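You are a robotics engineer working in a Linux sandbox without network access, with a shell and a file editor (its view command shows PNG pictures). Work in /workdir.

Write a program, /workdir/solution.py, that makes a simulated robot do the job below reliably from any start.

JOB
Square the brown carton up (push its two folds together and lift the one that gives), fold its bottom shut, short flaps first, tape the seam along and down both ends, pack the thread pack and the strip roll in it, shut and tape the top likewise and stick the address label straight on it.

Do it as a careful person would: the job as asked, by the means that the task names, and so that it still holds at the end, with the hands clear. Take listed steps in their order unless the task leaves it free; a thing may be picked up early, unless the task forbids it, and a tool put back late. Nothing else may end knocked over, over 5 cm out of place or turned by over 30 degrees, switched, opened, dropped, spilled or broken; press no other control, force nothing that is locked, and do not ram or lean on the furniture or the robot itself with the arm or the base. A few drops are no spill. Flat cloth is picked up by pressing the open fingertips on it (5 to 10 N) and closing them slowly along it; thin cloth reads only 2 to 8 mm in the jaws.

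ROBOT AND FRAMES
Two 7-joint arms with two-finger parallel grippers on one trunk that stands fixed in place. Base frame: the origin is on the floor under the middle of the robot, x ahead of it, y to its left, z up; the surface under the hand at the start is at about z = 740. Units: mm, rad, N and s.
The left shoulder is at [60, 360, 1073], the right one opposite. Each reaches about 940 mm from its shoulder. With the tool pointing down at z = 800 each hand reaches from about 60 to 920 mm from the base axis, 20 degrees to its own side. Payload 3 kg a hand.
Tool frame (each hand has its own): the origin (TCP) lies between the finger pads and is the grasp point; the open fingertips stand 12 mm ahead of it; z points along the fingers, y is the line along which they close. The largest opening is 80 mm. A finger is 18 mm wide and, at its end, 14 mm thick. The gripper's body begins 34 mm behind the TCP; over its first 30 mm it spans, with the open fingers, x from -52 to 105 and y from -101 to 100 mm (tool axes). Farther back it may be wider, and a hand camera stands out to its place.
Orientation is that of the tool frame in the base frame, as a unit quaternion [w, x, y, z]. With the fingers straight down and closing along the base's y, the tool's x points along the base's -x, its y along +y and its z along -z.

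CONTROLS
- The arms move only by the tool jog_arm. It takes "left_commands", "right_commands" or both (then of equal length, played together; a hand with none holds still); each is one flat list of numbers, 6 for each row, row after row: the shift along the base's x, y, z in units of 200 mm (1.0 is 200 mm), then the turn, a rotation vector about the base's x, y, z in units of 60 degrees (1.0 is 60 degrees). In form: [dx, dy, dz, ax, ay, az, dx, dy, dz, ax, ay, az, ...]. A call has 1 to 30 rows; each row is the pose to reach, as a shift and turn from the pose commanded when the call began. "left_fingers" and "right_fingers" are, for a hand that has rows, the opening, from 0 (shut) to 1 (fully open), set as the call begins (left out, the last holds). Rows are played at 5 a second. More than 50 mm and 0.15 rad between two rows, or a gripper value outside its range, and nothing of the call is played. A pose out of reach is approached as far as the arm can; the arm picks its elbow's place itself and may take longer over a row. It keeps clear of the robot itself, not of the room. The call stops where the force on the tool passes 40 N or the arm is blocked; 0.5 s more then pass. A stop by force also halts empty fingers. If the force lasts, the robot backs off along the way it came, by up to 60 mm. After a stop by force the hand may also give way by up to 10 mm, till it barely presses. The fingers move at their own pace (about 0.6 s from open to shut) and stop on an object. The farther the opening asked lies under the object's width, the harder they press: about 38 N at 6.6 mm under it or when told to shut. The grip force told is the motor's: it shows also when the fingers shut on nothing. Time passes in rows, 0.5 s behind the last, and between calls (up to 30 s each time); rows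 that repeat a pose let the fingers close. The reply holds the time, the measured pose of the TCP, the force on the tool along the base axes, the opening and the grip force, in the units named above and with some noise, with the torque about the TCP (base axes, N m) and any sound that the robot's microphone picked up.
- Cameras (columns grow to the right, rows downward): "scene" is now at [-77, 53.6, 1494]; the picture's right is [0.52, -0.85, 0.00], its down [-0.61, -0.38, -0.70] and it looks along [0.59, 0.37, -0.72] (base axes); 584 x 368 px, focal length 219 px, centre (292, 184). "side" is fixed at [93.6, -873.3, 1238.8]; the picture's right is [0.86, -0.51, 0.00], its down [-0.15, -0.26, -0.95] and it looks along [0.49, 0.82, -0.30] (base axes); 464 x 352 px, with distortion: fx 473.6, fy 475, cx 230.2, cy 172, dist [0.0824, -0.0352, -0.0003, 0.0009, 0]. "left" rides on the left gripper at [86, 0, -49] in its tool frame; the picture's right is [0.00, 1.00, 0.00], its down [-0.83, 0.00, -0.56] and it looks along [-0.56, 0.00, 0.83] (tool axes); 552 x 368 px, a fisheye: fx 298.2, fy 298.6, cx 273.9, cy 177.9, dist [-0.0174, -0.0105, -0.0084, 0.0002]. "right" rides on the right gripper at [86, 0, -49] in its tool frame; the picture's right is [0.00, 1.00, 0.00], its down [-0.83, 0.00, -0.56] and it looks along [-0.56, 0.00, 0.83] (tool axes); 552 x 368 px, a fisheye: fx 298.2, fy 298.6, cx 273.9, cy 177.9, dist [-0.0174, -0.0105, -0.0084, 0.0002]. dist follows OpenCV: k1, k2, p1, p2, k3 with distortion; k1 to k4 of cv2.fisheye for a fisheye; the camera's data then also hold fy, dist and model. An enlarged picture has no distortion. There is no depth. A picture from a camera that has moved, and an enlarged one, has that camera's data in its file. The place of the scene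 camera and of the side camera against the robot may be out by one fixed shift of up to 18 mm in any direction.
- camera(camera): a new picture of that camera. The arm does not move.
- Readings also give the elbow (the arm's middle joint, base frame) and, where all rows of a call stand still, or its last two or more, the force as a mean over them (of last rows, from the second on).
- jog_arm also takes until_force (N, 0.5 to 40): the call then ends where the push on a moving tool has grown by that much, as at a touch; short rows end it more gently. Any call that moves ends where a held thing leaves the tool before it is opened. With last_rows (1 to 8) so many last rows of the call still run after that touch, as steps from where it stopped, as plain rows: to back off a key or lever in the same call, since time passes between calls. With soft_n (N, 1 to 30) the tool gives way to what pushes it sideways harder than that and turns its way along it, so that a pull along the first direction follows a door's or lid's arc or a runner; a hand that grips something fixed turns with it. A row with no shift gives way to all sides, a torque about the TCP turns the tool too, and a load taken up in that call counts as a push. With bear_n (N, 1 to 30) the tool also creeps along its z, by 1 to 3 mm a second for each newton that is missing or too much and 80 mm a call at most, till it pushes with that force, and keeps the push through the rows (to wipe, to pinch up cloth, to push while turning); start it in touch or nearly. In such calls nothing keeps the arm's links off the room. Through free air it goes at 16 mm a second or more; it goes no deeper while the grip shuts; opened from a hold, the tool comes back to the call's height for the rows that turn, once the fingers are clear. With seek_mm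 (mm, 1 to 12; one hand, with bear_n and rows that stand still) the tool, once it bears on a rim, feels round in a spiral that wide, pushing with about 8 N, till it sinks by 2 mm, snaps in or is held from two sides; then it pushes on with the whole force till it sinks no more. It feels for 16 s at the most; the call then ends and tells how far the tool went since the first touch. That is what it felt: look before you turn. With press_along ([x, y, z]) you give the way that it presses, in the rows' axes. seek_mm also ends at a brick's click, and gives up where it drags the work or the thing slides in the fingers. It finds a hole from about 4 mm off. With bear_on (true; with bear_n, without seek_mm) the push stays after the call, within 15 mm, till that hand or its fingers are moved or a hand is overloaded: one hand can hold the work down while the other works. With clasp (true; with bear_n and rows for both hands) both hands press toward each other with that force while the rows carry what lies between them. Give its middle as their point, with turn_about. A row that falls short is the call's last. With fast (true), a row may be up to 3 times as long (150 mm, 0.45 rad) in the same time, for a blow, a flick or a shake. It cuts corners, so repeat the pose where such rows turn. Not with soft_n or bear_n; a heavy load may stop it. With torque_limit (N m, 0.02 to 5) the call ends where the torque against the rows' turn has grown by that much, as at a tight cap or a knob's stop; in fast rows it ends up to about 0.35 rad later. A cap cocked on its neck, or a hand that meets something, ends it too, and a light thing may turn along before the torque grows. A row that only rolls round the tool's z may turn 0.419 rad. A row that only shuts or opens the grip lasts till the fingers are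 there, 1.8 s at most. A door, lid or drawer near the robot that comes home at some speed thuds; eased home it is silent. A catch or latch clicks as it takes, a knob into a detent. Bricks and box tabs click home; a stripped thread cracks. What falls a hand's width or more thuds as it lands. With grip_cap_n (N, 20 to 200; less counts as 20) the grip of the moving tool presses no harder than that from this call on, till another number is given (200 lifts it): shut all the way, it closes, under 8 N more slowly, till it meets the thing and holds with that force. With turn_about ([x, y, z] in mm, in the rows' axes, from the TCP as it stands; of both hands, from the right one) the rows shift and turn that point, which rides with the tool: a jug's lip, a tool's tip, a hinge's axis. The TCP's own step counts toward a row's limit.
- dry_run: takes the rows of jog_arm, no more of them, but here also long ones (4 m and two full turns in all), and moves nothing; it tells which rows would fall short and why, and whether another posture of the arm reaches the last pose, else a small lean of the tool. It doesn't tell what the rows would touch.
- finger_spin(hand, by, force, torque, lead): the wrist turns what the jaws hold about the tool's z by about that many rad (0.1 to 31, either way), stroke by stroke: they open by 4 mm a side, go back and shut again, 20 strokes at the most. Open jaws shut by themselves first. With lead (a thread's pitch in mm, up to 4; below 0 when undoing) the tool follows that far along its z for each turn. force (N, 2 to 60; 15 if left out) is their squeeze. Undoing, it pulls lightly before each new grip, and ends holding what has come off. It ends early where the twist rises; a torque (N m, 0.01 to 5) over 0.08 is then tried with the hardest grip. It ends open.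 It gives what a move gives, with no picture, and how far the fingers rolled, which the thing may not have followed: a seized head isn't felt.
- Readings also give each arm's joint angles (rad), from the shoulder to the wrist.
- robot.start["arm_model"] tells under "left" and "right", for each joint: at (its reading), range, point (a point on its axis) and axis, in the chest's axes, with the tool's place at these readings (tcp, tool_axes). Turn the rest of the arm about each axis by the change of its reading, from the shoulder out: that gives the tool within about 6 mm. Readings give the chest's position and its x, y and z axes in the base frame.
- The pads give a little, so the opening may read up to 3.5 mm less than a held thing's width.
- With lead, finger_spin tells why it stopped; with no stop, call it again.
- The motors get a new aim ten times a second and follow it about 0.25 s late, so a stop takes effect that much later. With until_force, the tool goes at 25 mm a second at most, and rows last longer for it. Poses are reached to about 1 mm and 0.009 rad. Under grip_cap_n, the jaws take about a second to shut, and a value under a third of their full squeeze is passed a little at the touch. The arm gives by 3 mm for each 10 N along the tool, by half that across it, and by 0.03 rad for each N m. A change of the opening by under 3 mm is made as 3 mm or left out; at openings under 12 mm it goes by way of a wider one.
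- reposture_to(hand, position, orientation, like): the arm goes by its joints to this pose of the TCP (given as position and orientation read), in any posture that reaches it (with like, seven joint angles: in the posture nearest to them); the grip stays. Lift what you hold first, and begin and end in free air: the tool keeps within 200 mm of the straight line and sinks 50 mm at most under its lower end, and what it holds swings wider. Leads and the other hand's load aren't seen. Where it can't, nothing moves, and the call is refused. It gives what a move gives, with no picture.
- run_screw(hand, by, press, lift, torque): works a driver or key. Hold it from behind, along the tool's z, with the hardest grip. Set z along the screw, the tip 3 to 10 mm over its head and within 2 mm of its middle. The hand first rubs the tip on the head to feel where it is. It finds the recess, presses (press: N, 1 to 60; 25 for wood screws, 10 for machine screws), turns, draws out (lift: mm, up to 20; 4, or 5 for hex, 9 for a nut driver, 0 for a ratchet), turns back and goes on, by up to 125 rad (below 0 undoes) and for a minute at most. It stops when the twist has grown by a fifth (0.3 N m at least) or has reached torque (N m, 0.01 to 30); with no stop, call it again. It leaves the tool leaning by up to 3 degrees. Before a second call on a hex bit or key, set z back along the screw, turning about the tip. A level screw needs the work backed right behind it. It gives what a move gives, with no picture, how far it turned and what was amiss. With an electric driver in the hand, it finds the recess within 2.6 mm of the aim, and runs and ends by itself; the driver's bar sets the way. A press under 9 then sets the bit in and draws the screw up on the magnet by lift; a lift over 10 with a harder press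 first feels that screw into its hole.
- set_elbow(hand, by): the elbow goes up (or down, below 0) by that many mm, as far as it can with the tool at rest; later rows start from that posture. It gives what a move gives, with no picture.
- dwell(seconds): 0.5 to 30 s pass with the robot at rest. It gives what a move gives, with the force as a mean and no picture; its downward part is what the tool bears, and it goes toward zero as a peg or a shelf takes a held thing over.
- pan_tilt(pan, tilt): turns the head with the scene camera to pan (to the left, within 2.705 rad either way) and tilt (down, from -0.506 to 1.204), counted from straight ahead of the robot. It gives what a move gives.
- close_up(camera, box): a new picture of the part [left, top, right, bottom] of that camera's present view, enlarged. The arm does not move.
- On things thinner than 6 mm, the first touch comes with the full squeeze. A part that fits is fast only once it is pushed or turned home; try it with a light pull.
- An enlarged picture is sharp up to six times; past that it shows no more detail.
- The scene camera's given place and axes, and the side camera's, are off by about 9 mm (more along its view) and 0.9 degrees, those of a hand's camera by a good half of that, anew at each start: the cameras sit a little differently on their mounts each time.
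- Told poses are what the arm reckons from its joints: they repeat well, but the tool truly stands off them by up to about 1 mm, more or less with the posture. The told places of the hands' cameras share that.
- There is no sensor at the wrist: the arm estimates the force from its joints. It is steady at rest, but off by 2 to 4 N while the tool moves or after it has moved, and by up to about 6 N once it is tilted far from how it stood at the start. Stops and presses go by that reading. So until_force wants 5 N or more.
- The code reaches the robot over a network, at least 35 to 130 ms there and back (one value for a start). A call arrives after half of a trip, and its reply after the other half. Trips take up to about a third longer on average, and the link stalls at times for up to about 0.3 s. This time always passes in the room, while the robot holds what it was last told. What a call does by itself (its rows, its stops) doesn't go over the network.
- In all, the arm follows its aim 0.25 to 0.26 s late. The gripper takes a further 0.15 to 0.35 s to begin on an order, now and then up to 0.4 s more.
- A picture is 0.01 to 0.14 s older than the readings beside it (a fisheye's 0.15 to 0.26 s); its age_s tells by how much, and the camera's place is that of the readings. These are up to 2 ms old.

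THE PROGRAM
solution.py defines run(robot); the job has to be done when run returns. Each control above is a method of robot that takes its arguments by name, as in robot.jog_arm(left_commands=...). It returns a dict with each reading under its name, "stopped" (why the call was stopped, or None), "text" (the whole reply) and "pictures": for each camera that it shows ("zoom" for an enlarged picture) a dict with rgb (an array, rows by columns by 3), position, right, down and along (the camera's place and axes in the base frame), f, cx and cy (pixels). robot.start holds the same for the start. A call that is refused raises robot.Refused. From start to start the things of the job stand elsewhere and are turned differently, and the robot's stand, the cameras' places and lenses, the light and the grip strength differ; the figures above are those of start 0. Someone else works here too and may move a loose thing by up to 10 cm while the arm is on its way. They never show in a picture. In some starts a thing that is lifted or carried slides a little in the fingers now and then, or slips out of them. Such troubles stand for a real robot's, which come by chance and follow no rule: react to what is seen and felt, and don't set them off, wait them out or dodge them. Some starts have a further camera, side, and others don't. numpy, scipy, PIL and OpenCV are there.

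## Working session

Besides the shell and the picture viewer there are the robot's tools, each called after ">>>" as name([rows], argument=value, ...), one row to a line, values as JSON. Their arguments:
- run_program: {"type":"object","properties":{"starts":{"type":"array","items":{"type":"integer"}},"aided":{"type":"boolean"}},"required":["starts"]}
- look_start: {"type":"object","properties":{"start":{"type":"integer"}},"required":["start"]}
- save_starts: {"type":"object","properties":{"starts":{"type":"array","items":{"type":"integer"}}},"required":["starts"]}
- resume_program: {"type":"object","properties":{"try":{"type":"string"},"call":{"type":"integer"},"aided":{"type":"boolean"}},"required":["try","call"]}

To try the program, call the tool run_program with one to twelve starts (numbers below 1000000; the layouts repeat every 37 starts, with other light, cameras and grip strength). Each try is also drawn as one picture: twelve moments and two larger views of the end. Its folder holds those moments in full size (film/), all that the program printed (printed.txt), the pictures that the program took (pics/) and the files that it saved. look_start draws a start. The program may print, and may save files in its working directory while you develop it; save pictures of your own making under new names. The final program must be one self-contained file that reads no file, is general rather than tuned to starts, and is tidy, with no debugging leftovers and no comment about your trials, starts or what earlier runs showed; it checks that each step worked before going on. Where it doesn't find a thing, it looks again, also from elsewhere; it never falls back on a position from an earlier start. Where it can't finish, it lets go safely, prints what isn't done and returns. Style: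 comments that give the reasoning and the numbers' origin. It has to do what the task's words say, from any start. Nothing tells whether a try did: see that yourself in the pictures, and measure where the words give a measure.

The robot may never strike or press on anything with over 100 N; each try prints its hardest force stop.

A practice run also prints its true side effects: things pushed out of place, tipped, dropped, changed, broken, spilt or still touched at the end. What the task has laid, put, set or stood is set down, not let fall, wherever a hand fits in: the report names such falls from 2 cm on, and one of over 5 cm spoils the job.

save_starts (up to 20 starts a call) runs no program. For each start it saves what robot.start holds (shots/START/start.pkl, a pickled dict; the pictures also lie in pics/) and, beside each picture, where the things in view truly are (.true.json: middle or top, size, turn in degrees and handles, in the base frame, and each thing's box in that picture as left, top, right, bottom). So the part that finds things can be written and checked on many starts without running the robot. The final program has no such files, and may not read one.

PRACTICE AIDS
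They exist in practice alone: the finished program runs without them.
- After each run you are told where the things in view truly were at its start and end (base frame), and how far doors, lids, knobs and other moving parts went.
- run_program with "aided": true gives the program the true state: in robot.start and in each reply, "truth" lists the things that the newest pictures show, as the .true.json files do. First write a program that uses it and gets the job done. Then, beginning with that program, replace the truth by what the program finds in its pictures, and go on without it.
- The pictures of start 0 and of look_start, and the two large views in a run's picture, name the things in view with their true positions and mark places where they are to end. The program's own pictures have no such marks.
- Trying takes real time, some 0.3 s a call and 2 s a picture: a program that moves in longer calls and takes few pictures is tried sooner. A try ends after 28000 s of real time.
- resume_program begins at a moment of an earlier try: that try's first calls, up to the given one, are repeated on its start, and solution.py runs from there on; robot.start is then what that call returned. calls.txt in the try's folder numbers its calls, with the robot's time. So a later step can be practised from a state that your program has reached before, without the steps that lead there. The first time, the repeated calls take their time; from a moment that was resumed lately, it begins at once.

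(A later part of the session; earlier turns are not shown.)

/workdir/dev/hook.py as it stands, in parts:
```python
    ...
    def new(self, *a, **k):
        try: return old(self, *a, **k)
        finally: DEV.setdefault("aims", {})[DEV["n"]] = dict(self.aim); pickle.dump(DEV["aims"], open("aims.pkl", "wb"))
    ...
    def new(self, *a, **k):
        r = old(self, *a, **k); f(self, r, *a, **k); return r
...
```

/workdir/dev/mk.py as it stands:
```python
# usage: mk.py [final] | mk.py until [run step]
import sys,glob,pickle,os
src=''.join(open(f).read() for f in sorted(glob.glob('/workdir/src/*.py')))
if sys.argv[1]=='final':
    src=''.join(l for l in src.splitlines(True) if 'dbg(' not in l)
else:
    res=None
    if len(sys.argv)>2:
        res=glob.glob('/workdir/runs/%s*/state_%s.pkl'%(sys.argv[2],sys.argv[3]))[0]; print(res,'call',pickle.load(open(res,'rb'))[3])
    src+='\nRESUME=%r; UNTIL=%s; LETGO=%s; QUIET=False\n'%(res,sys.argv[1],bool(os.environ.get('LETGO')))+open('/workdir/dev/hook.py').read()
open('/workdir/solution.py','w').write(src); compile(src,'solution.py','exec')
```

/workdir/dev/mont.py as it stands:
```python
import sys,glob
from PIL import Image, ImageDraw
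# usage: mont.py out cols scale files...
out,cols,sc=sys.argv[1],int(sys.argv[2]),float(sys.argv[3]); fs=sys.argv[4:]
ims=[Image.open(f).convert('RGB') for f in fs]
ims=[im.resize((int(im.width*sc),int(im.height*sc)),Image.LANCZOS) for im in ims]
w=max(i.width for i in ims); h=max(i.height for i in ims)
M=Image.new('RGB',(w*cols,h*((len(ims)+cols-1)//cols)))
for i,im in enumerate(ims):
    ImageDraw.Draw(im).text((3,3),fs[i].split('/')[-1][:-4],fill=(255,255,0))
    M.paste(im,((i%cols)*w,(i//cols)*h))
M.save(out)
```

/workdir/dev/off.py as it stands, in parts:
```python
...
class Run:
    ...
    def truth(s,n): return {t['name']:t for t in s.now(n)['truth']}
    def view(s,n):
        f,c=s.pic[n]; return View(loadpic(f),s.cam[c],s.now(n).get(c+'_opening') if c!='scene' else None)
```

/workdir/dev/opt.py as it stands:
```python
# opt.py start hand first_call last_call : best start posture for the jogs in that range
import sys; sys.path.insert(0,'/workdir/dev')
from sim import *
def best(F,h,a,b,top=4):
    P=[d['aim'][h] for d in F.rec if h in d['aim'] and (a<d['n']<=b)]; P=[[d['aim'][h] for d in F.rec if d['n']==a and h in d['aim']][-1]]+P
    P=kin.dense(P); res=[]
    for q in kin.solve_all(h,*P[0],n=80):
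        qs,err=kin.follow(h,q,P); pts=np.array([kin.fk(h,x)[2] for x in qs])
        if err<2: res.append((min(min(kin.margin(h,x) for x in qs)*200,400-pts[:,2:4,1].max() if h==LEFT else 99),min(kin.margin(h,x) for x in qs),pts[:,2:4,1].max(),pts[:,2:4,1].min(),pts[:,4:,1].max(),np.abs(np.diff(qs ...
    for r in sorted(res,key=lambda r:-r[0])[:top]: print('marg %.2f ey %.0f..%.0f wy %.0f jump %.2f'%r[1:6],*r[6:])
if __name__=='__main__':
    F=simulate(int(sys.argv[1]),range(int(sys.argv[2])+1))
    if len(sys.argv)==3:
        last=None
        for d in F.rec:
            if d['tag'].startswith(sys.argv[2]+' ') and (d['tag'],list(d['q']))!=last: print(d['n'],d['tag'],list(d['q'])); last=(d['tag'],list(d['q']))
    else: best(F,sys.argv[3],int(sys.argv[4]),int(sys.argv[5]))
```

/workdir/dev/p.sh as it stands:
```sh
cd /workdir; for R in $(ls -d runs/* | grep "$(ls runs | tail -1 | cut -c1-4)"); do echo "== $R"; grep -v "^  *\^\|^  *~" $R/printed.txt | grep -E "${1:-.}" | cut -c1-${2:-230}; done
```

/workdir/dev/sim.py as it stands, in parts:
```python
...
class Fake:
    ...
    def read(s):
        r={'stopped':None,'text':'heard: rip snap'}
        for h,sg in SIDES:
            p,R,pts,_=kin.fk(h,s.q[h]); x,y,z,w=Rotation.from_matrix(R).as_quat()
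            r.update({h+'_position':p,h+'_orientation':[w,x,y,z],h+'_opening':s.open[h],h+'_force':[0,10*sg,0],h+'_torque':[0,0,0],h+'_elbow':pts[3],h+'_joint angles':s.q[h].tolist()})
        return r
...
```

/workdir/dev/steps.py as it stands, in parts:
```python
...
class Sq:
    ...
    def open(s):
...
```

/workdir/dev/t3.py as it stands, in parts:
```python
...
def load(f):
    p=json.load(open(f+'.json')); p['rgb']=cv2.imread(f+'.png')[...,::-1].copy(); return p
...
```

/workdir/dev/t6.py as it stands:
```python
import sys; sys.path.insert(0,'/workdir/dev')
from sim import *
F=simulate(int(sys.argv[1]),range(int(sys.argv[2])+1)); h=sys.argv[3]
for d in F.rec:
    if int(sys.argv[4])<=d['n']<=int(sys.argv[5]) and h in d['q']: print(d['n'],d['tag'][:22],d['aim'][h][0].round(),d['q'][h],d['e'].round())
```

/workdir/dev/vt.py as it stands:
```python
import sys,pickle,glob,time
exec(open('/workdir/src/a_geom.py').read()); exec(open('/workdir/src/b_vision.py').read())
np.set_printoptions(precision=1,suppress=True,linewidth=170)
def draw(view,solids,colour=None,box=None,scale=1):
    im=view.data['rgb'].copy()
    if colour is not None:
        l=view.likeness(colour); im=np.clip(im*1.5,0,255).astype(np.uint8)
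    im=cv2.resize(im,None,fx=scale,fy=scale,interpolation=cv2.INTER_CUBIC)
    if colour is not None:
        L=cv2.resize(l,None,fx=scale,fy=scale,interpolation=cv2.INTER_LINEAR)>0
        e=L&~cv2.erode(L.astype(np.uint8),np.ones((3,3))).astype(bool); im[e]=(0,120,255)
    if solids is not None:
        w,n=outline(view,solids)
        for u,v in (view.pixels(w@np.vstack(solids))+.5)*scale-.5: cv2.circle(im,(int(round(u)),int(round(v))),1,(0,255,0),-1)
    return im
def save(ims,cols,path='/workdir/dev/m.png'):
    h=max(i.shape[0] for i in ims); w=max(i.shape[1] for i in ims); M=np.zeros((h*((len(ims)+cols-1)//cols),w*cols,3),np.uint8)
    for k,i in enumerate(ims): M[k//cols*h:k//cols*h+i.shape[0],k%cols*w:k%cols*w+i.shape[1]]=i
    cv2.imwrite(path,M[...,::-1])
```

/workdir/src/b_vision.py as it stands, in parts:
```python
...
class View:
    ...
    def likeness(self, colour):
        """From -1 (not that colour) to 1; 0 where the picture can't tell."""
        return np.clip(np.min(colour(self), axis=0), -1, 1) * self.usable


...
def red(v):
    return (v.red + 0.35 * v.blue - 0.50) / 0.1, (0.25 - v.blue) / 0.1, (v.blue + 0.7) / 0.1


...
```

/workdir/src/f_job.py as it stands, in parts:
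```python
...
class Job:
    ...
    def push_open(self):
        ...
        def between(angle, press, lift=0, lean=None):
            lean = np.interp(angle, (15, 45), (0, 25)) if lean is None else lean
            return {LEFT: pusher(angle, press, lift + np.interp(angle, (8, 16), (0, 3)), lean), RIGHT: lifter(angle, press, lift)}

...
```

```bash
cd /workdir; export OMP_NUM_THREADS=1; python3 dev/opt.py 15 1 left 85 93; python3 dev/opt.py 15 1 left 97 109; python3 dev/opt.py 15 1 right 86 93;  python3 dev/opt.py 15 1 right 98 109; python3 dev/t6.py 15 1 right 80 112 | awk 'NR%4==0' | cut -c1-150
```

```text
marg 0.40 ey 131..60 wy 361 jump 0.10 [-1.24 -1.03  1.48  2.63  1.21  1.14 -2.25] [-1.31 -0.89  1.08  2.55  1.12  1.55 -2.39]
marg 0.40 ey 165..76 wy 361 jump 0.12 [-1.23 -0.92  1.48  2.64  1.15  1.05 -2.22] [-1.24 -0.8   1.05  2.56  1.07  1.47 -2.35]
marg 0.37 ey 278..118 wy 361 jump 0.24 [-1.19 -0.71  1.45  2.66  0.99  0.88 -2.12] [-1.07 -0.64  0.93  2.58  0.96  1.32 -2.27]
marg 0.29 ey 394..273 wy 371 jump 0.25 [ 0.62 -0.16 -0.51  2.74 -0.15  0.54 -1.32] [-0.33 -0.39  0.26  2.63  0.63  1.04 -2.03]
marg 0.40 ey 167..97 wy 357 jump 0.10 [-1.46 -0.83  1.43  2.63  1.34  1.35 -2.53] [-1.07 -0.81  1.06  2.57  1.13  1.42 -2.21]
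marg 0.38 ey 281..143 wy 357 jump 0.25 [-1.39 -0.58  1.39  2.64  1.21  1.13 -2.47] [-0.9  -0.64  0.94  2.59  1.01  1.26 -2.13]
marg 0.33 ey 368..305 wy 358 jump 0.08 [ 0.02 -0.12 -0.02  2.71  0.72  0.69 -2.16] [ 0.07 -0.38  0.06  2.65  0.59  0.91 -1.83]
marg 0.33 ey 380..331 wy 357 jump 0.08 [-0.19 -0.12  0.19  2.7   0.75  0.7  -2.18] [-0.13 -0.39  0.25  2.64  0.67  0.95 -1.88]
marg 0.56 ey -98..-247 wy 66 jump 0.18 [-0.88 -0.79  1.36  2.36  0.85  1.17 -1.6 ] [-0.73 -0.57  1.21  2.41  0.88  1.04 -1.62]
marg 0.55 ey -105..-267 wy 66 jump 0.19 [-0.86 -0.73  1.35  2.36  0.81  1.13 -1.57] [-0.68 -0.52  1.18  2.42  0.83  1.   -1.58]
marg 0.55 ey -104..-265 wy 66 jump 0.19 [-0.86 -0.74  1.36  2.36  0.81  1.13 -1.57] [-0.68 -0.52  1.19  2.42  0.83  1.   -1.59]
marg 0.57 ey -76..-199 wy 66 jump 0.16 [-0.93 -0.95  1.36  2.34  0.98  1.29 -1.68] [-0.83 -0.76  1.27  2.39  1.03  1.19 -1.71]
marg 0.46 ey -72..-206 wy 70 jump 0.13 [-1.02 -0.9   1.19  2.58  0.9   1.19 -0.46] [-0.84 -0.71  1.35  2.33  1.06  1.15 -0.07]
marg 0.46 ey -364..-625 wy 70 jump 0.15 [-1.63  1.    1.93  2.57 -0.97  1.27  0.95] [-1.    0.95  1.75  2.35 -0.92  1.01  1.29]
marg 0.46 ey -74..-210 wy 70 jump 0.13 [-1.01 -0.89  1.18  2.58  0.89  1.18 -0.45] [-0.83 -0.69  1.34  2.33  1.05  1.13 -0.06]
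marg 0.45 ey -83..-235 wy 70 jump 0.14 [-0.97 -0.81  1.16  2.59  0.83  1.13 -0.4 ] [-0.79 -0.59  1.33  2.34  0.97  1.05 -0.02]
81 0 lay_out/calibrate~ [ 422. -320. 1081.] [ 0.   -0.58  0.13  2.6  -0.    1.12  0.13] [ -71.  360. 1372.]
81 0 lay_out/calibrate~ [ 437.  -88. 1050.] [ 0.   -0.24  0.65  2.34 -0.01  1.05  0.66] [ -71.  360. 1372.]
82 0 lay_out/calibrate~ [ 342.   94. 1041.] [ 0.   -0.01  1.01  2.15  0.01  1.    0.9 ] [ -71.  360. 1372.]
82 0 lay_out/calibrate~ [ 363.   51. 1040.] [-0.01 -0.12  0.93  2.23  0.11  0.99  0.31] [ -71.  360. 1372.]
83 0 lay_out/calibrate~ [ 388.   16. 1044.] [-0.01 -0.17  0.84  2.27  0.16  0.99 -0.25] [ -71.  360. 1372.]
83 0 lay_out/calibrate~ [ 434.    5. 1046.] [-0.   -0.07  0.77  2.19  0.06  0.99 -0.69] [ -71.  360. 1372.]
84 0 calibrate/rest~ [ 480.  -61. 1047.] [ 0.   -0.07  0.62  2.2  -0.01  1.02 -0.9 ] [ -71.  360. 1372.]
84 0 calibrate/rest~ [ 462. -259. 1077.] [ 0.   -0.41  0.27  2.47 -0.    1.09 -0.39] [ -71.  360. 1372.]
86 1 square_up/push_open~ [ 416. -336. 1075.] [-0.   -0.61  0.07  2.64  0.01  1.11 -0.13] [ 101.  378. 1397.]
86 1 square_up/push_open~ [ 457. -211. 1037.] [-0.   -0.35  0.37  2.51  0.07  0.96 -0.66] [ 101.  378. 1397.]
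87 1 square_up/push_open [450. -96. 961.] [ 0.01 -0.1   0.58  2.49  0.2   0.69 -1.14] [ 119.  366. 1394.]
88 1 square_up/push_open [450. -98. 765.] [-0.17  0.59  0.74  2.48  0.89  0.01 -2.02] [ 237.  292. 1339.]
89 1 square_up/push_open [450. -79. 757.] [-0.11  0.63  0.72  2.44  0.89 -0.01 -2.  ] [ 242.  282. 1333.]
90 1 square_up/push_open [450. -67. 760.] [-0.07  0.62  0.7   2.43  0.89 -0.01 -1.97] [ 240.  276. 1332.]
90 1 square_up/push_open [450. -65. 796.] [ 0.2   0.41  0.46  2.47  0.76  0.14 -1.7 ] [ 243.  297. 1336.]
90 1 square_up/push_open [450. -22. 861.] [ 0.79  0.27 -0.07  2.35  0.04  0.53 -0.88] [ 255.  384. 1334.]
90 1 square_up/push_open [450.  47. 892.] [ 0.85  0.3  -0.05  2.17  0.02  0.67 -0.78] [ 254.  385. 1334.]
91 1 square_up/push_open [450.  30. 891.] [ 0.84  0.28 -0.05  2.22  0.02  0.65 -0.8 ] [ 254.  385. 1334.]
91 1 square_up/push_open [450. -53. 836.] [ 0.61  0.27  0.06  2.46  0.36  0.32 -1.23] [ 254.  385. 1335.]
92 1 square_up/push_open [450. -86. 830.] [ 0.47  0.25  0.15  2.52  0.53  0.28 -1.45] [ 246.  392. 1339.]
93 measure_walls/measure [ 450.  -86. 1017.] [ 0.49 -0.19  0.08  2.47  0.29  0.77 -1.2 ] [  23.  322. 1395.]
95 measure_walls/measure~ [ 455.  -28. 1064.] [ 0.24 -0.12  0.43  2.23  0.16  0.98 -1.02] [ -25.  354. 1388.]
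95 measure_walls/measure~ [ 450.   21. 1117.] [-0.01 -0.05  0.77  1.99  0.04  1.19 -0.83] [ -25.  354. 1388.]
98 1 square_up~ [ 482.  -65. 1061.] [ 0.02 -0.08  0.6   2.17  0.    1.06 -0.39] [ 102.  405. 1394.]
98 1 square_up~ [ 465. -236. 1006.] [ 0.01 -0.29  0.29  2.56  0.08  0.88  0.04] [ 102.  405. 1394.]
99 1 square_up [ 450. -122.  887.] [0.22 0.05 0.32 2.6  0.54 0.41 0.05] [ 210.  270. 1349.]
100 1 square_up [450. -67. 845.] [0.3  0.24 0.34 2.51 0.49 0.28 0.16] [ 231.  247. 1327.]
101 1 square_up [450. -22. 832.] [0.4  0.33 0.31 2.43 0.43 0.25 0.28] [ 234.  238. 1321.]
102 1 square_up [450. -18. 875.] [0.42 0.22 0.29 2.43 0.4  0.36 0.33] [ 223.  225. 1322.]
102 1 square_up [450. -14. 886.] [0.42 0.2  0.29 2.43 0.39 0.38 0.35] [ 212.  209. 1320.]
106 1 square_up [450.  60. 873.] [ 0.7   0.37  0.12  2.14 -0.07  0.64  0.87] [  67.  440. 1390.]
107 1 square_up [450.  14. 890.] [0.51 0.23 0.24 2.35 0.24 0.43 0.53] [  67.  440. 1390.]
108 1 square_up [450. -32. 931.] [0.4  0.06 0.28 2.45 0.4  0.5  0.34] [  67.  440. 1390.]
111 measure_walls/measure~ [ 451.  -44. 1031.] [ 0.33 -0.15  0.3   2.38  0.34  0.79  0.2 ] [ -10.  332. 1391.]
111 measure_walls/measure~ [ 453.  -69. 1083.] [ 0.12 -0.24  0.46  2.3   0.25  1.01 -0.56] [ -10.  332. 1391.]
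112 measure_walls/measure [ 450.  -54. 1117.] [-0.03 -0.24  0.65  2.16  0.15  1.18 -1.03] [   1.  329. 1393.]
```

```bash
cd /workdir; export OMP_NUM_THREADS=1; sed -i 's/lean = np.interp(angle, (15, 45), (0, 25)) if lean/lean = np.interp(angle, (15, 45), (10, 25)) if lean/' src/f_job.py; sed -i 's/^PUSHING = .*/PUSHING = [0.1, -0.12, -0.1, 2.71, 0.6, 0.65, -2.1]/' src/d_arms.py; python3 dev/opt.py 15 1 left 85 93;  python3 dev/t6.py 15 1 left 85 110 | awk 'NR%4==0' | cut -c1-150;  python3 dev/sim.py 2 2>&1 | tail
```

```text
marg 0.40 ey 126..73 wy 361 jump 0.10 [-1.31 -0.97  1.45  2.64  1.29  1.23 -2.37] [-1.32 -0.91  1.09  2.55  1.13  1.57 -2.39]
marg 0.39 ey 190..109 wy 361 jump 0.13 [-1.27 -0.77  1.43  2.65  1.17  1.06 -2.31] [-1.19 -0.75  1.02  2.57  1.04  1.43 -2.33]
marg 0.37 ey 270..142 wy 361 jump 0.23 [-1.23 -0.62  1.39  2.66  1.07  0.93 -2.25] [-1.08 -0.65  0.94  2.58  0.97  1.33 -2.28]
marg 0.29 ey 371..308 wy 376 jump 0.13 [ 0.25 -0.14 -0.14  2.75  0.3   0.54 -1.72] [-0.1  -0.38  0.05  2.63  0.55  0.99 -1.96]
85 1 square_up/push_open~ [439. 323. 995.] [ 0.05 -0.41  0.    2.71  0.17  0.84 -0.88] [  11.  362. 1396.]
85 1 square_up/push_open~ [450. 306. 904.] [ 0.1  -0.14  0.01  2.74  0.34  0.55 -1.75] [  96.  356. 1398.]
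88 1 square_up/push_open [450. 306. 790.] [ 0.1   0.25  0.08  2.68  0.7   0.23 -2.07] [ 215.  337. 1360.]
89 1 square_up/push_open [450. 295. 754.] [ 0.06  0.38  0.18  2.63  0.83  0.14 -2.17] [ 253.  334. 1336.]
89 1 square_up/push_open [450. 276. 754.] [ 0.1   0.39  0.18  2.62  0.83  0.13 -2.13] [ 253.  326. 1335.]
90 1 square_up/push_open [450. 280. 757.] [ 0.09  0.38  0.18  2.63  0.83  0.14 -2.13] [ 250.  327. 1336.]
90 1 square_up/push_open [450. 287. 759.] [-0.23  0.4   0.38  2.58  1.1   0.3  -2.53] [ 254.  374. 1335.]
90 1 square_up/push_open [450. 289. 759.] [-0.25  0.4   0.39  2.58  1.12  0.32 -2.56] [ 254.  378. 1335.]
91 1 square_up/push_open [450. 298. 759.] [-0.27  0.39  0.37  2.58  1.1   0.33 -2.57] [ 253.  381. 1336.]
91 1 square_up/push_open [450. 292. 759.] [-0.26  0.4   0.38  2.58  1.11  0.32 -2.56] [ 254.  379. 1335.]
92 1 square_up/push_open [450. 313. 762.] [-0.28  0.37  0.35  2.59  1.07  0.36 -2.57] [ 248.  385. 1339.]
93 measure_walls/measure [450. 319. 945.] [-0.29 -0.23  0.26  2.69  0.7   0.83 -2.13] [  71.  341. 1399.]
94 measure_walls/measure~ [ 449.  317. 1051.] [-0.19 -0.44  0.18  2.57  0.4   1.09 -1.83] [   3.  334. 1394.]
94 measure_walls/measure~ [ 450.  325. 1103.] [-0.04 -0.5   0.09  2.48  0.11  1.17 -1.59] [ -20.  349. 1390.]
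97 1 square_up~ [ 460.  282. 1063.] [ 0.05 -0.41  0.07  2.51  0.23  1.06 -1.63] [  10.  357. 1396.]
97 1 square_up~ [462. 294. 958.] [ 0.1  -0.22 -0.05  2.64  0.55  0.81 -1.98] [  73.  363. 1399.]
99 1 square_up [450. 315. 840.] [ 0.15  0.09 -0.1   2.67  0.94  0.56 -2.38] [ 170.  352. 1380.]
100 1 square_up [450. 307. 774.] [ 0.14  0.32 -0.04  2.59  1.2   0.48 -2.61] [ 235.  339. 1348.]
101 1 square_up [450. 294. 757.] [ 0.14  0.38 -0.    2.56  1.27  0.45 -2.66] [ 251.  333. 1337.]
102 1 square_up [450. 264. 757.] [ 0.18  0.38  0.04  2.55  1.32  0.43 -2.63] [ 251.  322. 1335.]
102 1 square_up [450. 190. 757.] [ 0.28  0.41  0.13  2.5   1.41  0.35 -2.54] [ 251.  294. 1329.]
103 1 square_up [450. 205. 757.] [ 0.26  0.41  0.11  2.51  1.4   0.37 -2.56] [ 251.  300. 1331.]
105 1 square_up [450. 248. 929.] [ 0.22 -0.17 -0.04  2.7   0.73  0.66 -1.98] [  87.  357. 1399.]
110 measure_walls/measure~ [ 452.  246. 1030.] [ 0.14 -0.39  0.01  2.62  0.5   0.93 -1.74] [  17.  365. 1397.]
110 measure_walls/measure~ [ 453.  226. 1080.] [ 0.05 -0.43  0.19  2.49  0.3   1.08 -1.52] [   1.  347. 1394.]
0 clear/set_down lgap 5.00 address label #55 starts [36, 27, 24, 26, 17] 7 [ 0.42  0.75 -0.16  1.76  0.18  0.65  0.17]
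0 lay_out/find~ wall 6.74 elbow #3 starts [27] 1 [ 0.5  -0.3  -0.1   2.36  0.01  1.08  0.39]
0 lay_out/clear~ wall 4.29 elbow #27 starts [27] 1 [ 0.49 -0.32  0.02  2.18  0.09  1.28  0.47]
0 drag/rest~ wall 4.81 elbow #53 starts [29] 1 [ 0.45 -0.34 -0.28  2.72 -0.01  0.76 -0.43]
```

```bash
cd /workdir; python3 dev/mk.py 12 062 1
```

```text
/workdir/runs/062_start15/state_1.pkl call 151
```

>>> resume_program(try="062_start15", call=151, aided=true)

```text
start 15: the program ran to its end; ended at 572 s after 179 calls; force stops 0; side effects: swap carton back bottom is still touched; swap carton front bottom is still touched; picture: runs/067_start15/film.png
truly, at the start (base frame, mm): brown carton middle [565.0, 38.0, 742.0], turned -90.0 degrees; thread pack middle [479.0, 334.0, 765.0], turned -77.0 degrees; brown carton inside top [525.0, 38.0, 813.0], turned -90.0 degrees; strip roll middle [562.0, 255.0, 765.0], turned -103.0 degrees; address label middle [686.0, 255.0, 815.0], turned -78.0 degrees; brown carton back bottom flap middle [483.0, -102.0, 751.0], turned to 0.0 degrees (shut 90.0, open 0.0); brown carton back wall middle [565.0, -102.0, 751.0], turned to 178.0 degrees (shut 90.0, open 0.0); brown carton right bottom flap middle [487.0, -132.0, 744.0], turned to -0.0 degrees (shut 90.0, open 0.0); brown carton right wall middle [565.0, -132.0, 744.0], turned to 2.0 degrees (shut 90.0, open 0.0); brown carton back top flap middle [646.0, -102.0, 751.0], turned to 0.0 degrees (shut 90.0, open 0.0); brown carton right top flap middle [642.0, -132.0, 744.0], turned to -0.0 degrees (shut 90.0, open 0.0); brown carton front bottom flap middle [483.0, 38.0, 742.0], turned to 0.0 degrees (shut 90.0, open 0.0); carton leaflet middle [782.0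, -50.0, 873.0], turned -92.0 degrees; brown carton left bottom flap middle [487.0, 68.0, 748.0], turned to 0.0 degrees (shut 90.0, open 0.0); brown carton left wall middle [565.0, 68.0, 748.0], turned to 2.0 degrees (shut 90.0, open 0.0); brown carton front top flap middle [646.0, 38.0, 742.0], turned to 0.0 degrees (shut 90.0, open 0.0)
truly, at the end (base frame, mm): brown carton middle [437.0, 131.0, 856.0], turned -179.0 degrees; thread pack middle [564.0, 396.0, 765.0], turned -1.0 degrees; brown carton inside top [438.0, 60.0, 896.0], turned -179.0 degrees; strip roll middle [693.0, 393.0, 765.0], turned -88.0 degrees; address label middle [686.0, 255.0, 815.0], turned -78.0 degrees; brown carton right bottom flap middle [370.0, 58.0, 897.0], turned to 91.4 degrees (shut 90.0, open 0.0); brown carton right wall middle [334.0, 58.0, 856.0], turned to 88.4 degrees (shut 90.0, open 0.0); brown carton back bottom flap middle [434.0, 23.0, 902.0], turned to 90.4 degrees (shut 90.0, open 0.0); brown carton front bottom flap middle [437.0, 96.0, 902.0], turned to 90.5 degrees (shut 90.0, open 0.0); red tape gun middle [734.0, -376.0, 769.0], turned -6.0 degrees; brown carton back wall middle [435.0, -12.0, 856.0], turned to 91.6 degrees (shut 90.0, open 0.0); brown carton left bottom flap middle [502.0, 61.0, 894.0], turned to 97.2 degrees (shut 90.0, open 0.0); brown carton right top flap middle [334.0, 58.0, 779.0], turned to -0.0 degrees (shut 90.0, open 0.0); brown carton back top flap middle [435.0, -12.0, 775.0], turned to 0.9 degrees (shut 90.0, open 0.0); brown carton front top flap middle [437.0, 131.0, 775.0], turned to 0.2 degrees (shut 90.0, open 0.0); brown carton left wall middle [538.0, 61.0, 856.0], turned to 88.4 degrees (shut 90.0, open 0.0)
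truly, parts that move: brown carton back bottom flap turns from 90 (shut) to 0 (open) degrees: 0 at the start, -0.2 to 90.4 on the way, 90.4 at the end; brown carton back wall turns from 90 (shut) to 0 (open) degrees: 178 at the start, 45 to 178 on the way, 91.6 at the end; brown carton right bottom flap turns from 90 (shut) to 0 (open) degrees: -0 at the start, -0 to 160.8 on the way, 91.4 at the end; brown carton right wall turns from 90 (shut) to 0 (open) degrees: 2 at the start, 2 to 135 on the way, 88.4 at the end; brown carton back top flap turns from 90 (shut) to 0 (open) degrees: 0 at the start, -0.4 to 1 on the way, 0.9 at the end; brown carton right top flap turns from 90 (shut) to 0 (open) degrees: -0 at the start, -0 to -0 on the way, -0 at the end; brown carton front bottom flap turns from 90 (shut) to 0 (open) degrees: 0 at the start, 0 to 90.5 on the way, 90.5 at the end; brown carton left bottom flap turns from 90 (shut) to 0 (open) degrees: 0 at the start, 0 to 172 on the way, 97.2 at the end

  #213 clasp [-0.9 17.5 -0.3] [ -0.3 -20.    3.7] || bbf:0 btf:0 bw:88 fbf:0 ftf:0 lbf:0 ltf:0 lw:91 rbf:0 rtf:0 rw:91
  #226 measure [438.   60.7  89.9  -0.9  -0.6   0.9  11.8] share 0.64 || C [365.0, 60.0, 856.0] y-90.0 t90 bbf:0 btf:0 bw:89 fbf:0 ftf:0 lbf:0 ltf:0 lw:90 rbf:0 rtf:0 rw:90
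STEP 3 fold the bottom's short flaps @ 226 t=404 ey 374
  #244 measure [438.2  59.   92.1  90.4  91.5  -0.7   0.7] share 0.62 || C [365.0, 59.0, 856.0] y-90.0 t90 bbf:0 btf:0 bw:90 fbf:0 ftf:0 lbf:97 ltf:0 lw:89 rbf:90 rtf:0 rw:89
STEP 4 fold the bottom's long flaps @ 244 t=436 ey 334
  #259 measure [435.9  60.5   0.7  90.   90.    0.3  -0.1] share 0.61 || C [437.0, 131.0, 856.0] y-180.0 t90 bbf:0 btf:0 bw:90 fbf:0 ftf:0 lbf:97 ltf:0 lw:89 rbf:90 rtf:0 rw:89
  #273 measure [435.6  60.7   0.7  90.   90.   57.9  59.9] share 0.76 || C [436.0, 133.0, 856.0] y-179.0 t90 bbf:50 btf:0 bw:91 fbf:49 ftf:1 lbf:97 ltf:0 lw:88 rbf:90 rtf:0 rw:88
STEP 5 tape the bottom @ 273 t=498 ey 374
  #277 hold [-4.4  2.3 22.7] || C [436.0, 132.0, 856.0] y-179.0 t90 bbf:90 btf:0 bw:91 fbf:90 ftf:0 lbf:97 ltf:0 lw:88 rbf:91 rtf:0 rw:88
  #281 spot tape gun [ 697.7 -388.8   -5.4] share 0.99 
  #285 spot tape gun [ 701.8 -389.2   -5.7] share 0.94 err [ 7.1 -0.3  0.3]
  #290 spot tape gun [ 697.3 -389.    -5.4] share 1.00 
  #294 spot tape gun [ 702.9 -389.5   -5.7] share 0.89 err [ 8.3 -0.6  0.3]
  #299 spot tape gun [ 697.2 -389.    -5.4] share 1.00 
  #303 spot tape gun [ 702.5 -389.3   -5.7] share 0.93 err [ 7.8 -0.5  0.3]
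  #308 spot tape gun [ 697.3 -389.1   -5.5] share 0.99 
  #312 spot tape gun [ 702.4 -389.2   -5.7] share 0.93 err [ 7.7 -0.4  0.3]
  #317 spot tape gun [ 697.4 -389.1   -5.5] share 1.00 
  #321 spot tape gun [ 702.  -389.2   -5.7] share 0.95 err [ 7.3 -0.4  0.3]
  #326 spot tape gun [ 697.4 -388.9   -5.4] share 1.00 
  #330 spot tape gun [ 702.9 -389.3   -5.8] share 0.93 err [ 8.2 -0.4  0.2]
Traceback (most recent call last):
  File "solution.py", line 1375, in run
    step()
    ~~~~^^
  File "solution.py", line 594, in <lambda>
    ("tape the bottom", lambda: self.seal(ON_FLAPS)),
                                ~~~~~~~~~^^^^^^^^^^
  File "solution.py", line 1175, in seal
    _, position, yaw = self.take(GUN)
                       ~~~~~~~~~^^^^^
  File "solution.py", line 776, in take
    raise Trouble(f"the {thing.name} can't be picked up")
<run_path>.Trouble: the tape gun can't be picked up
FAILED tape the bottom the tape gun can't be picked up @ 330
 END @ 330 ey 330
```

```bash
cd /workdir; sh dev/p.sh | head -22; ls runs/067_start15/fit*; python3 dev/mont.py dev/m.png 2 1 runs/067_start15/fit_281.png runs/067_start15/fit_285.png; python3 - <<'E'
from PIL import Image
import glob
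fs=sorted(glob.glob('/workdir/runs/067_start15/fit_*.png'))[:6]
ims=[Image.open(f) for f in fs]; print(fs)
M=Image.new('RGB',(1104,368*4))
for i,im in enumerate([ims[0],ims[1],ims[3],ims[4]]): M.paste(im,(0,368*i))
M.save('/workdir/dev/m2.png')
E
```

```text
== runs/067_start15
STEP 1 square the carton up @ 151 t=209 ey 0
  #156 squeeze [-1.4 23.3  0.4] [  0.9 -23.8   0.8] || C [451.0, 175.0, 742.0] y-88.0 t0 bbf:0 btf:0 bw:177 fbf:0 ftf:0 lbf:0 ltf:0 lw:2 rbf:0 rtf:0 rw:2
  #157 up [ 0.6  5.6 -0.6] [ 1.1 -4.2  5.1] || C [452.0, 174.0, 746.0] y-88.0 t2 bbf:0 btf:0 bw:87 fbf:0 ftf:0 lbf:0 ltf:0 lw:92 rbf:0 rtf:0 rw:92
  #167 measure [451.9 179.    2.1  39.9] share 0.62 || bbf:0 btf:0 bw:143 fbf:0 ftf:0 lbf:0 ltf:0 lw:36 rbf:0 rtf:0 rw:36
  #172 astride [0.8 4.8 2.4] [ 0.3 -6.9  3.9] || bbf:0 btf:0 bw:143 fbf:0 ftf:0 lbf:0 ltf:0 lw:36 rbf:0 rtf:0 rw:36
  #173 square [ 0.3 17.7  1.3] [ -0.7 -15.   27.4] || bbf:0 btf:0 bw:99 fbf:0 ftf:0 lbf:0 ltf:0 lw:80 rbf:0 rtf:0 rw:80
  #178 bent [0.4 1.5 2.9] || bbf:0 btf:0 bw:49 fbf:0 ftf:0 lbf:0 ltf:0 lw:130 rbf:0 rtf:0 rw:130
  #193 measure [455.1  59.9   1.7  84.7] share 0.62 || C [454.0, 59.0, 742.0] y-88.0 t0 bbf:0 btf:0 bw:93 fbf:0 ftf:0 lbf:0 ltf:0 lw:86 rbf:0 rtf:0 rw:86
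  #198 bent [-0.2 -1.4  4.4] || C [456.0, 65.0, 742.0] y-88.0 t0 bbf:0 btf:0 bw:45 fbf:0 ftf:0 lbf:0 ltf:0 lw:135 rbf:0 rtf:0 rw:135
  #208 measure [455.9  59.5   4.2  91.2] share 0.60 || bbf:0 btf:0 bw:87 fbf:0 ftf:0 lbf:0 ltf:0 lw:92 rbf:0 rtf:0 rw:92
STEP 2 stand it bottom up @ 208 t=366 ey 387
  #213 clasp [-0.9 17.5 -0.3] [ -0.3 -20.    3.7] || bbf:0 btf:0 bw:88 fbf:0 ftf:0 lbf:0 ltf:0 lw:91 rbf:0 rtf:0 rw:91
  #226 measure [438.   60.7  89.9  -0.9  -0.6   0.9  11.8] share 0.64 || C [365.0, 60.0, 856.0] y-90.0 t90 bbf:0 btf:0 bw:89 fbf:0 ftf:0 lbf:0 ltf:0 lw:90 rbf:0 rtf:0 rw:90
STEP 3 fold the bottom's short flaps @ 226 t=404 ey 374
  #244 measure [438.2  59.   92.1  90.4  91.5  -0.7   0.7] share 0.62 || C [365.0, 59.0, 856.0] y-90.0 t90 bbf:0 btf:0 bw:90 fbf:0 ftf:0 lbf:97 ltf:0 lw:89 rbf:90 rtf:0 rw:89
STEP 4 fold the bottom's long flaps @ 244 t=436 ey 334
  #259 measure [435.9  60.5   0.7  90.   90.    0.3  -0.1] share 0.61 || C [437.0, 131.0, 856.0] y-180.0 t90 bbf:0 btf:0 bw:90 fbf:0 ftf:0 lbf:97 ltf:0 lw:89 rbf:90 rtf:0 rw:89
  #273 measure [435.6  60.7   0.7  90.   90.   57.9  59.9] share 0.76 || C [436.0, 133.0, 856.0] y-179.0 t90 bbf:50 btf:0 bw:91 fbf:49 ftf:1 lbf:97 ltf:0 lw:88 rbf:90 rtf:0 rw:88
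STEP 5 tape the bottom @ 273 t=498 ey 374
  #277 hold [-4.4  2.3 22.7] || C [436.0, 132.0, 856.0] y-179.0 t90 bbf:90 btf:0 bw:91 fbf:90 ftf:0 lbf:97 ltf:0 lw:88 rbf:91 rtf:0 rw:88
  #281 spot tape gun [ 697.7 -388.8   -5.4] share 0.99 
runs/067_start15/fit_167.png
runs/067_start15/fit_188.png
runs/067_start15/fit_193.png
runs/067_start15/fit_208.png
runs/067_start15/fit_226.png
runs/067_start15/fit_239.png
runs/067_start15/fit_244.png
runs/067_start15/fit_259.png
runs/067_start15/fit_273.png
runs/067_start15/fit_281.png
runs/067_start15/fit_285.png
runs/067_start15/fit_290.png
runs/067_start15/fit_294.png
runs/067_start15/fit_299.png
runs/067_start15/fit_303.png
runs/067_start15/fit_308.png
runs/067_start15/fit_312.png
runs/067_start15/fit_317.png
runs/067_start15/fit_321.png
runs/067_start15/fit_326.png
runs/067_start15/fit_330.png
['/workdir/runs/067_start15/fit_167.png', '/workdir/runs/067_start15/fit_188.png', '/workdir/runs/067_start15/fit_193.png', '/workdir/runs/067_start15/fit_208.png', '/workdir/runs/067_start15/fit_226.png', '/workdir/runs/067_start15/fit_239.png']
```

View /workdir/dev/m.png

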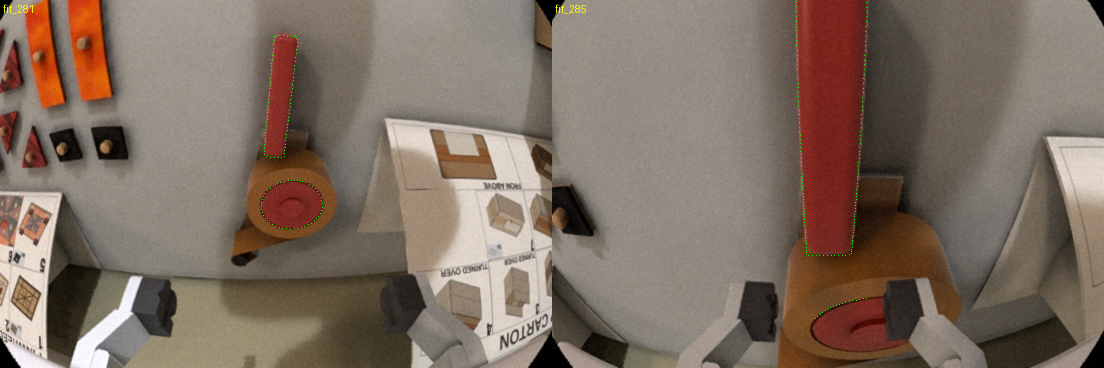

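View /workdir/dev/m2.png

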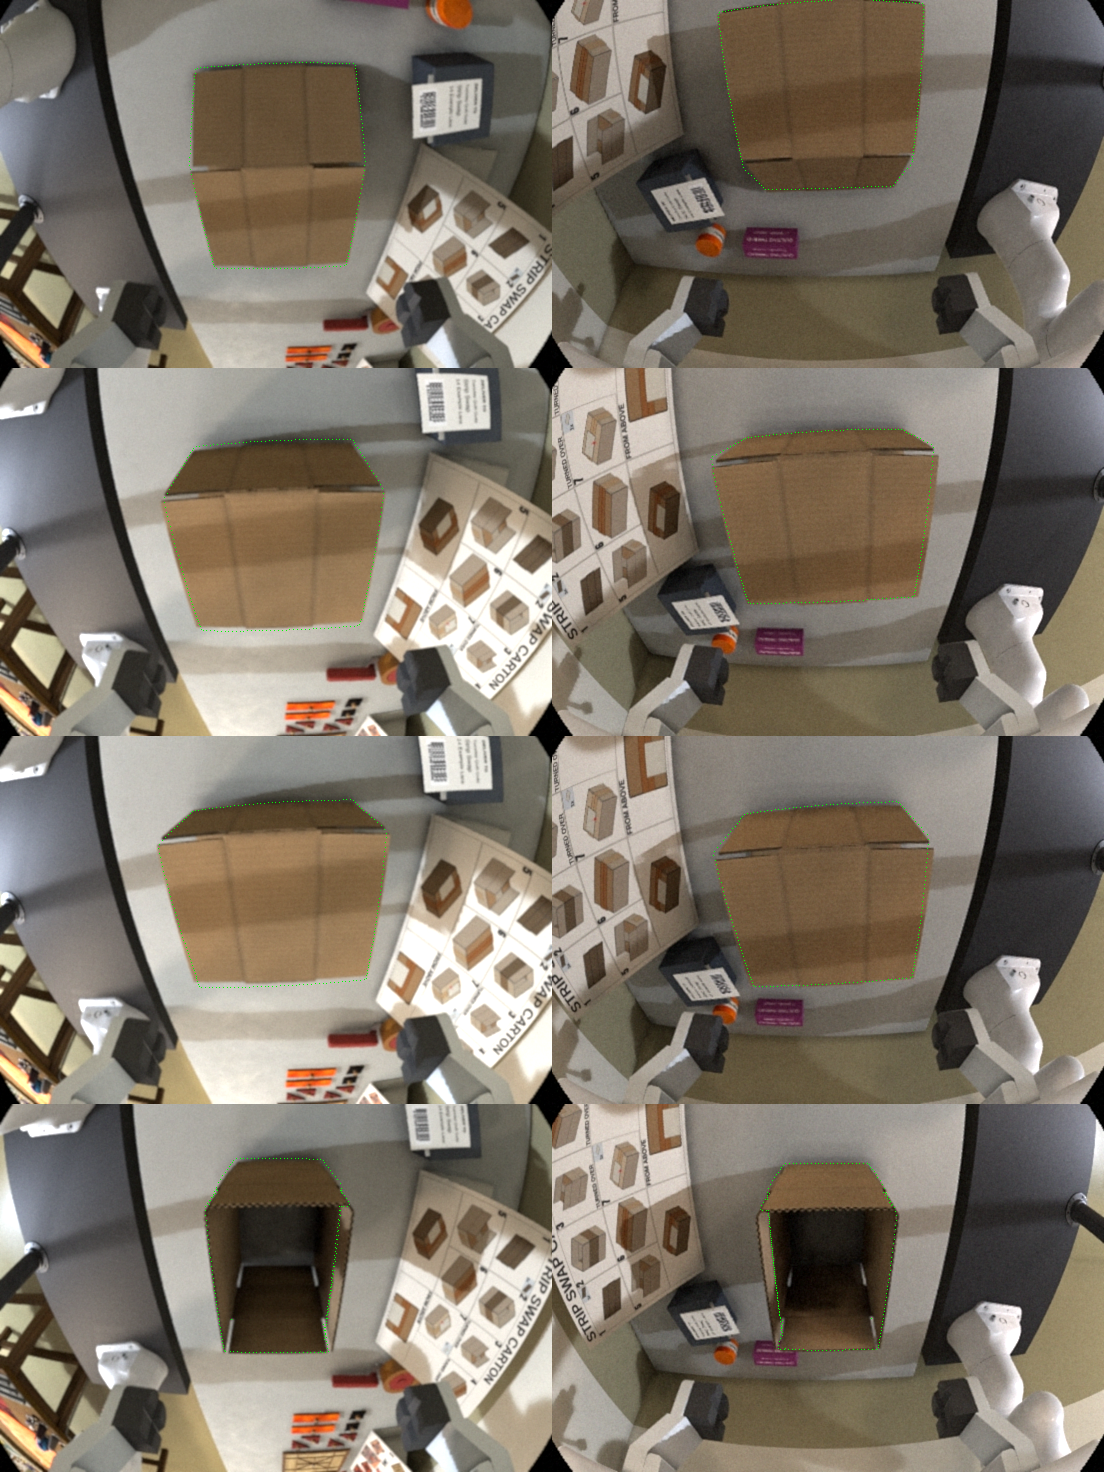

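```bash
cd /workdir; cat dev/off.py; ls runs/067_start15/pics | head -30 | tr '\n' ' '
```

```text
import glob,json,os
exec(open('/workdir/dev/vt.py').read())
for f in('c_things','d_arms','e_plan'): exec(open(f'/workdir/src/{f}.py').read())
def loadpic(f):
    p=json.load(open(f+'.json')); p['rgb']=cv2.imread(f+'.png')[...,::-1].copy(); return p
class Run:
    def __init__(s,r):
        s.dir=glob.glob(f'/workdir/runs/{r}*')[0]; s.L=[json.loads(l) for l in open(s.dir+'/log.jsonl')]
        pics=sorted(f[:-4] for f in glob.glob(s.dir+'/pics/*.png') if not os.path.basename(f).startswith('000'))
        cams=[l for l in s.L if l['name']=='camera']; s.pic={l['n']:(f,l['args']['camera']) for l,f in zip(cams,pics[-len(cams):])}
        s.cam={c:Camera() for c in('scene','left','right')}
        st=sorted(glob.glob(s.dir+'/state_*.pkl'),key=lambda f:int(f.split('_')[-1][:-4]))[-1]
        for c,(t,m) in pickle.load(open(st,'rb'))[1]['cams'].items(): s.cam[c].tint,s.cam[c].mount=t,m
    def now(s,n):
        d={}
        for l in s.L:
            if l['n']<=n: d.update(l['r'])
        return d
    def truth(s,n): return {t['name']:t for t in s.now(n)['truth']}
    def view(s,n):
        f,c=s.pic[n]; return View(loadpic(f),s.cam[c],s.now(n).get(c+'_opening') if c!='scene' else None)
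198_left.json 198_left.png 201_right.json 201_right.png 222_left.json 222_left.png 224_right.json 224_right.png 228_left.json 228_left.png 230_right.json 230_right.png 244_left.json 244_left.png 246_right.json 246_right.png 264_left.json 264_left.png 266_right.json 266_right.png 278_left.json 278_left.png 280_right.json 280_right.png 283_left.json 283_left.png 286_right.json 286_right.png 300_left.json 300_left.png 
```

```bash
cd /workdir; cat > /tmp/a.py <<'E'
exec(open('/workdir/dev/off.py').read())
R=Run('067'); print(sorted(R.pic))
rows=[]
for a,b in((165,167),(206,208),(224,226),(242,244),(271,273)):
    rows.append(np.hstack([ (R.view(n).likeness(brown)*127+128).astype(np.uint8) for n in(a,b)]))
M=np.vstack(rows); cv2.imwrite('/workdir/dev/m.png',cv2.resize(M,None,fx=.8,fy=.8))
v=R.view(206)
for r,c in((250,270),(262,270),(80,270),(150,170),(150,160),(150,395),(30,270),(280,250),(150,270)): print(r,c,v.red[r,c].round(2),v.blue[r,c].round(2),v.light[r,c].round(2))
E
python3 /tmp/a.py
```

```text
[165, 167, 186, 188, 191, 193, 206, 208, 224, 226, 237, 239, 242, 244, 257, 259, 271, 273, 281, 285, 290, 294, 299, 303, 308, 312, 317, 321, 326, 330]
250 270 -0.02 0.02 0.11
262 270 -0.02 0.01 0.18
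80 270 0.2 -0.38 -0.94
150 170 0.19 -0.25 -0.27
150 160 -0.01 0.01 0.13
150 395 -0.02 0.02 -0.09
30 270 -0.04 0.04 -0.15
280 250 0.02 -0.03 0.06
150 270 0.24 -0.33 -0.48
```

View /workdir/dev/m.png

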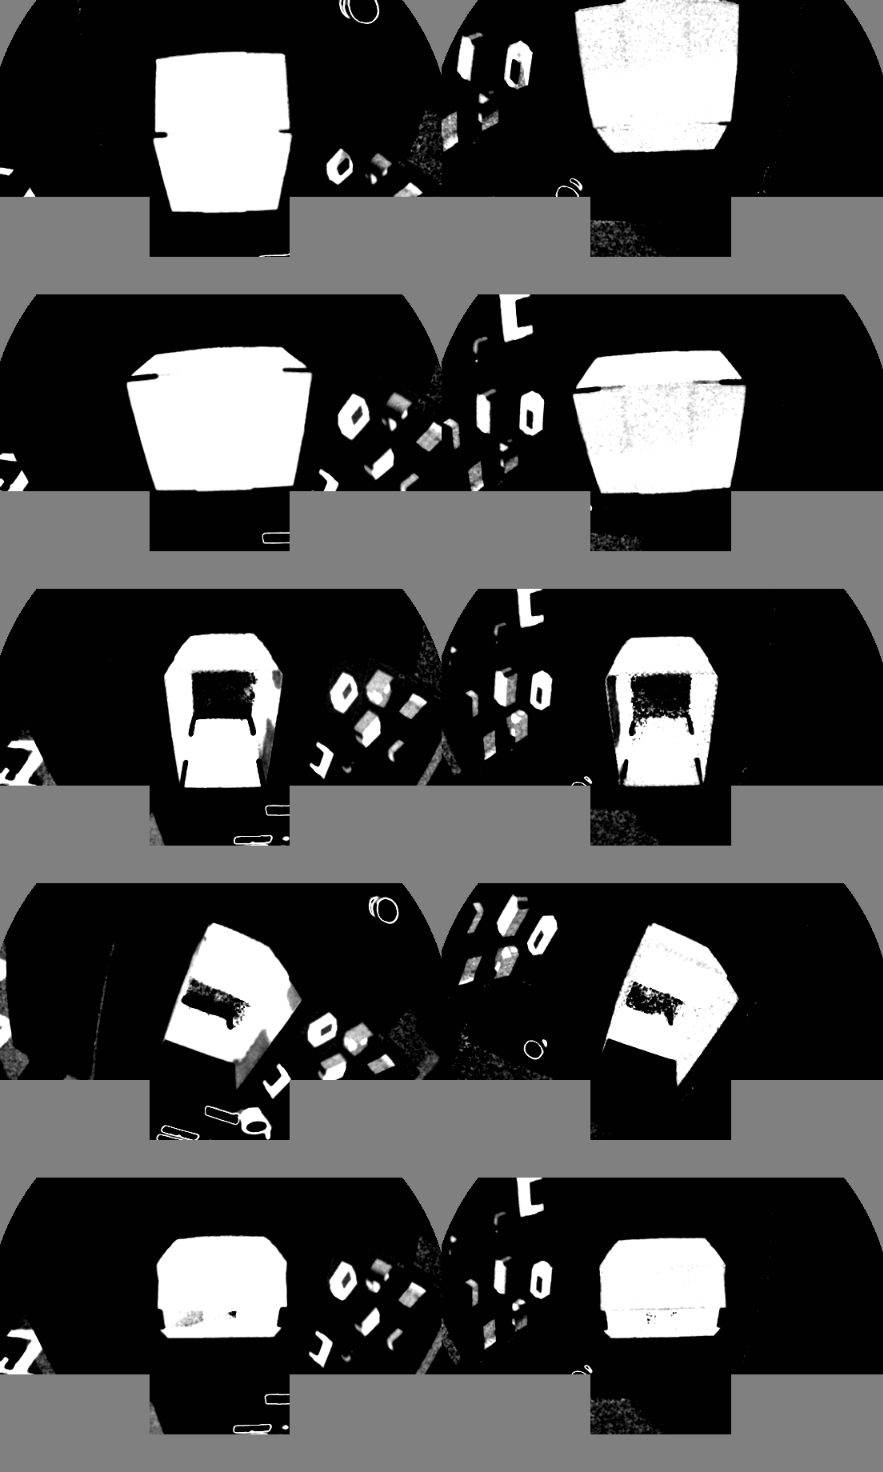

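```bash
cd /workdir; cat > /tmp/a.py <<'E'
exec(open('/workdir/dev/off.py').read())
R=Run('067')
for n in(208,226):
  for k,t in R.truth(n).items():
    if 'carton' in k: print(n,k,t['centre'],t.get('size'),t.get('yaw'),t.get('tilt'),t.get('now'))
for n,P in((224,((200,328),(120,346),(180,335))),(226,((140,215),(180,218))),(242,((210,320),(190,330)))):
    v=R.view(n)
    for r,c in P: print(n,r,c,v.red[r,c].round(2),v.blue[r,c].round(2),v.light[r,c].round(2),v.data['rgb'][r,c])
E
python3 /tmp/a.py; python3 - <<'E'
import json,glob
for f in glob.glob('/workdir/shots/15/pics/*true.json')[:1]:
    for t in json.load(open(f)) if isinstance(json.load(open(f)),list) else json.load(open(f))['things']:
        print(t['name'],t['centre'],t.get('size'),t.get('yaw'))
E
```

```text
brown carton [565.0, 38.0, 742.0] [200.0, 91.0, 4.0] -90.0
thread pack [479.0, 334.0, 765.0] [105.0, 38.0, 50.0] -77.0Traceback (most recent call last):
  File "/tmp/a.py", line 5, in <module>
    if 'carton' in k: print(n,k,t['centre'],t.get('size'),t.get('yaw'),t.get('tilt'),t.get('now'))
                                ~^^^^^^^^^^
KeyError: 'centre'
Traceback (most recent call last):
  File "<stdin>", line 4, in <module>
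KeyError: 'centre'
```

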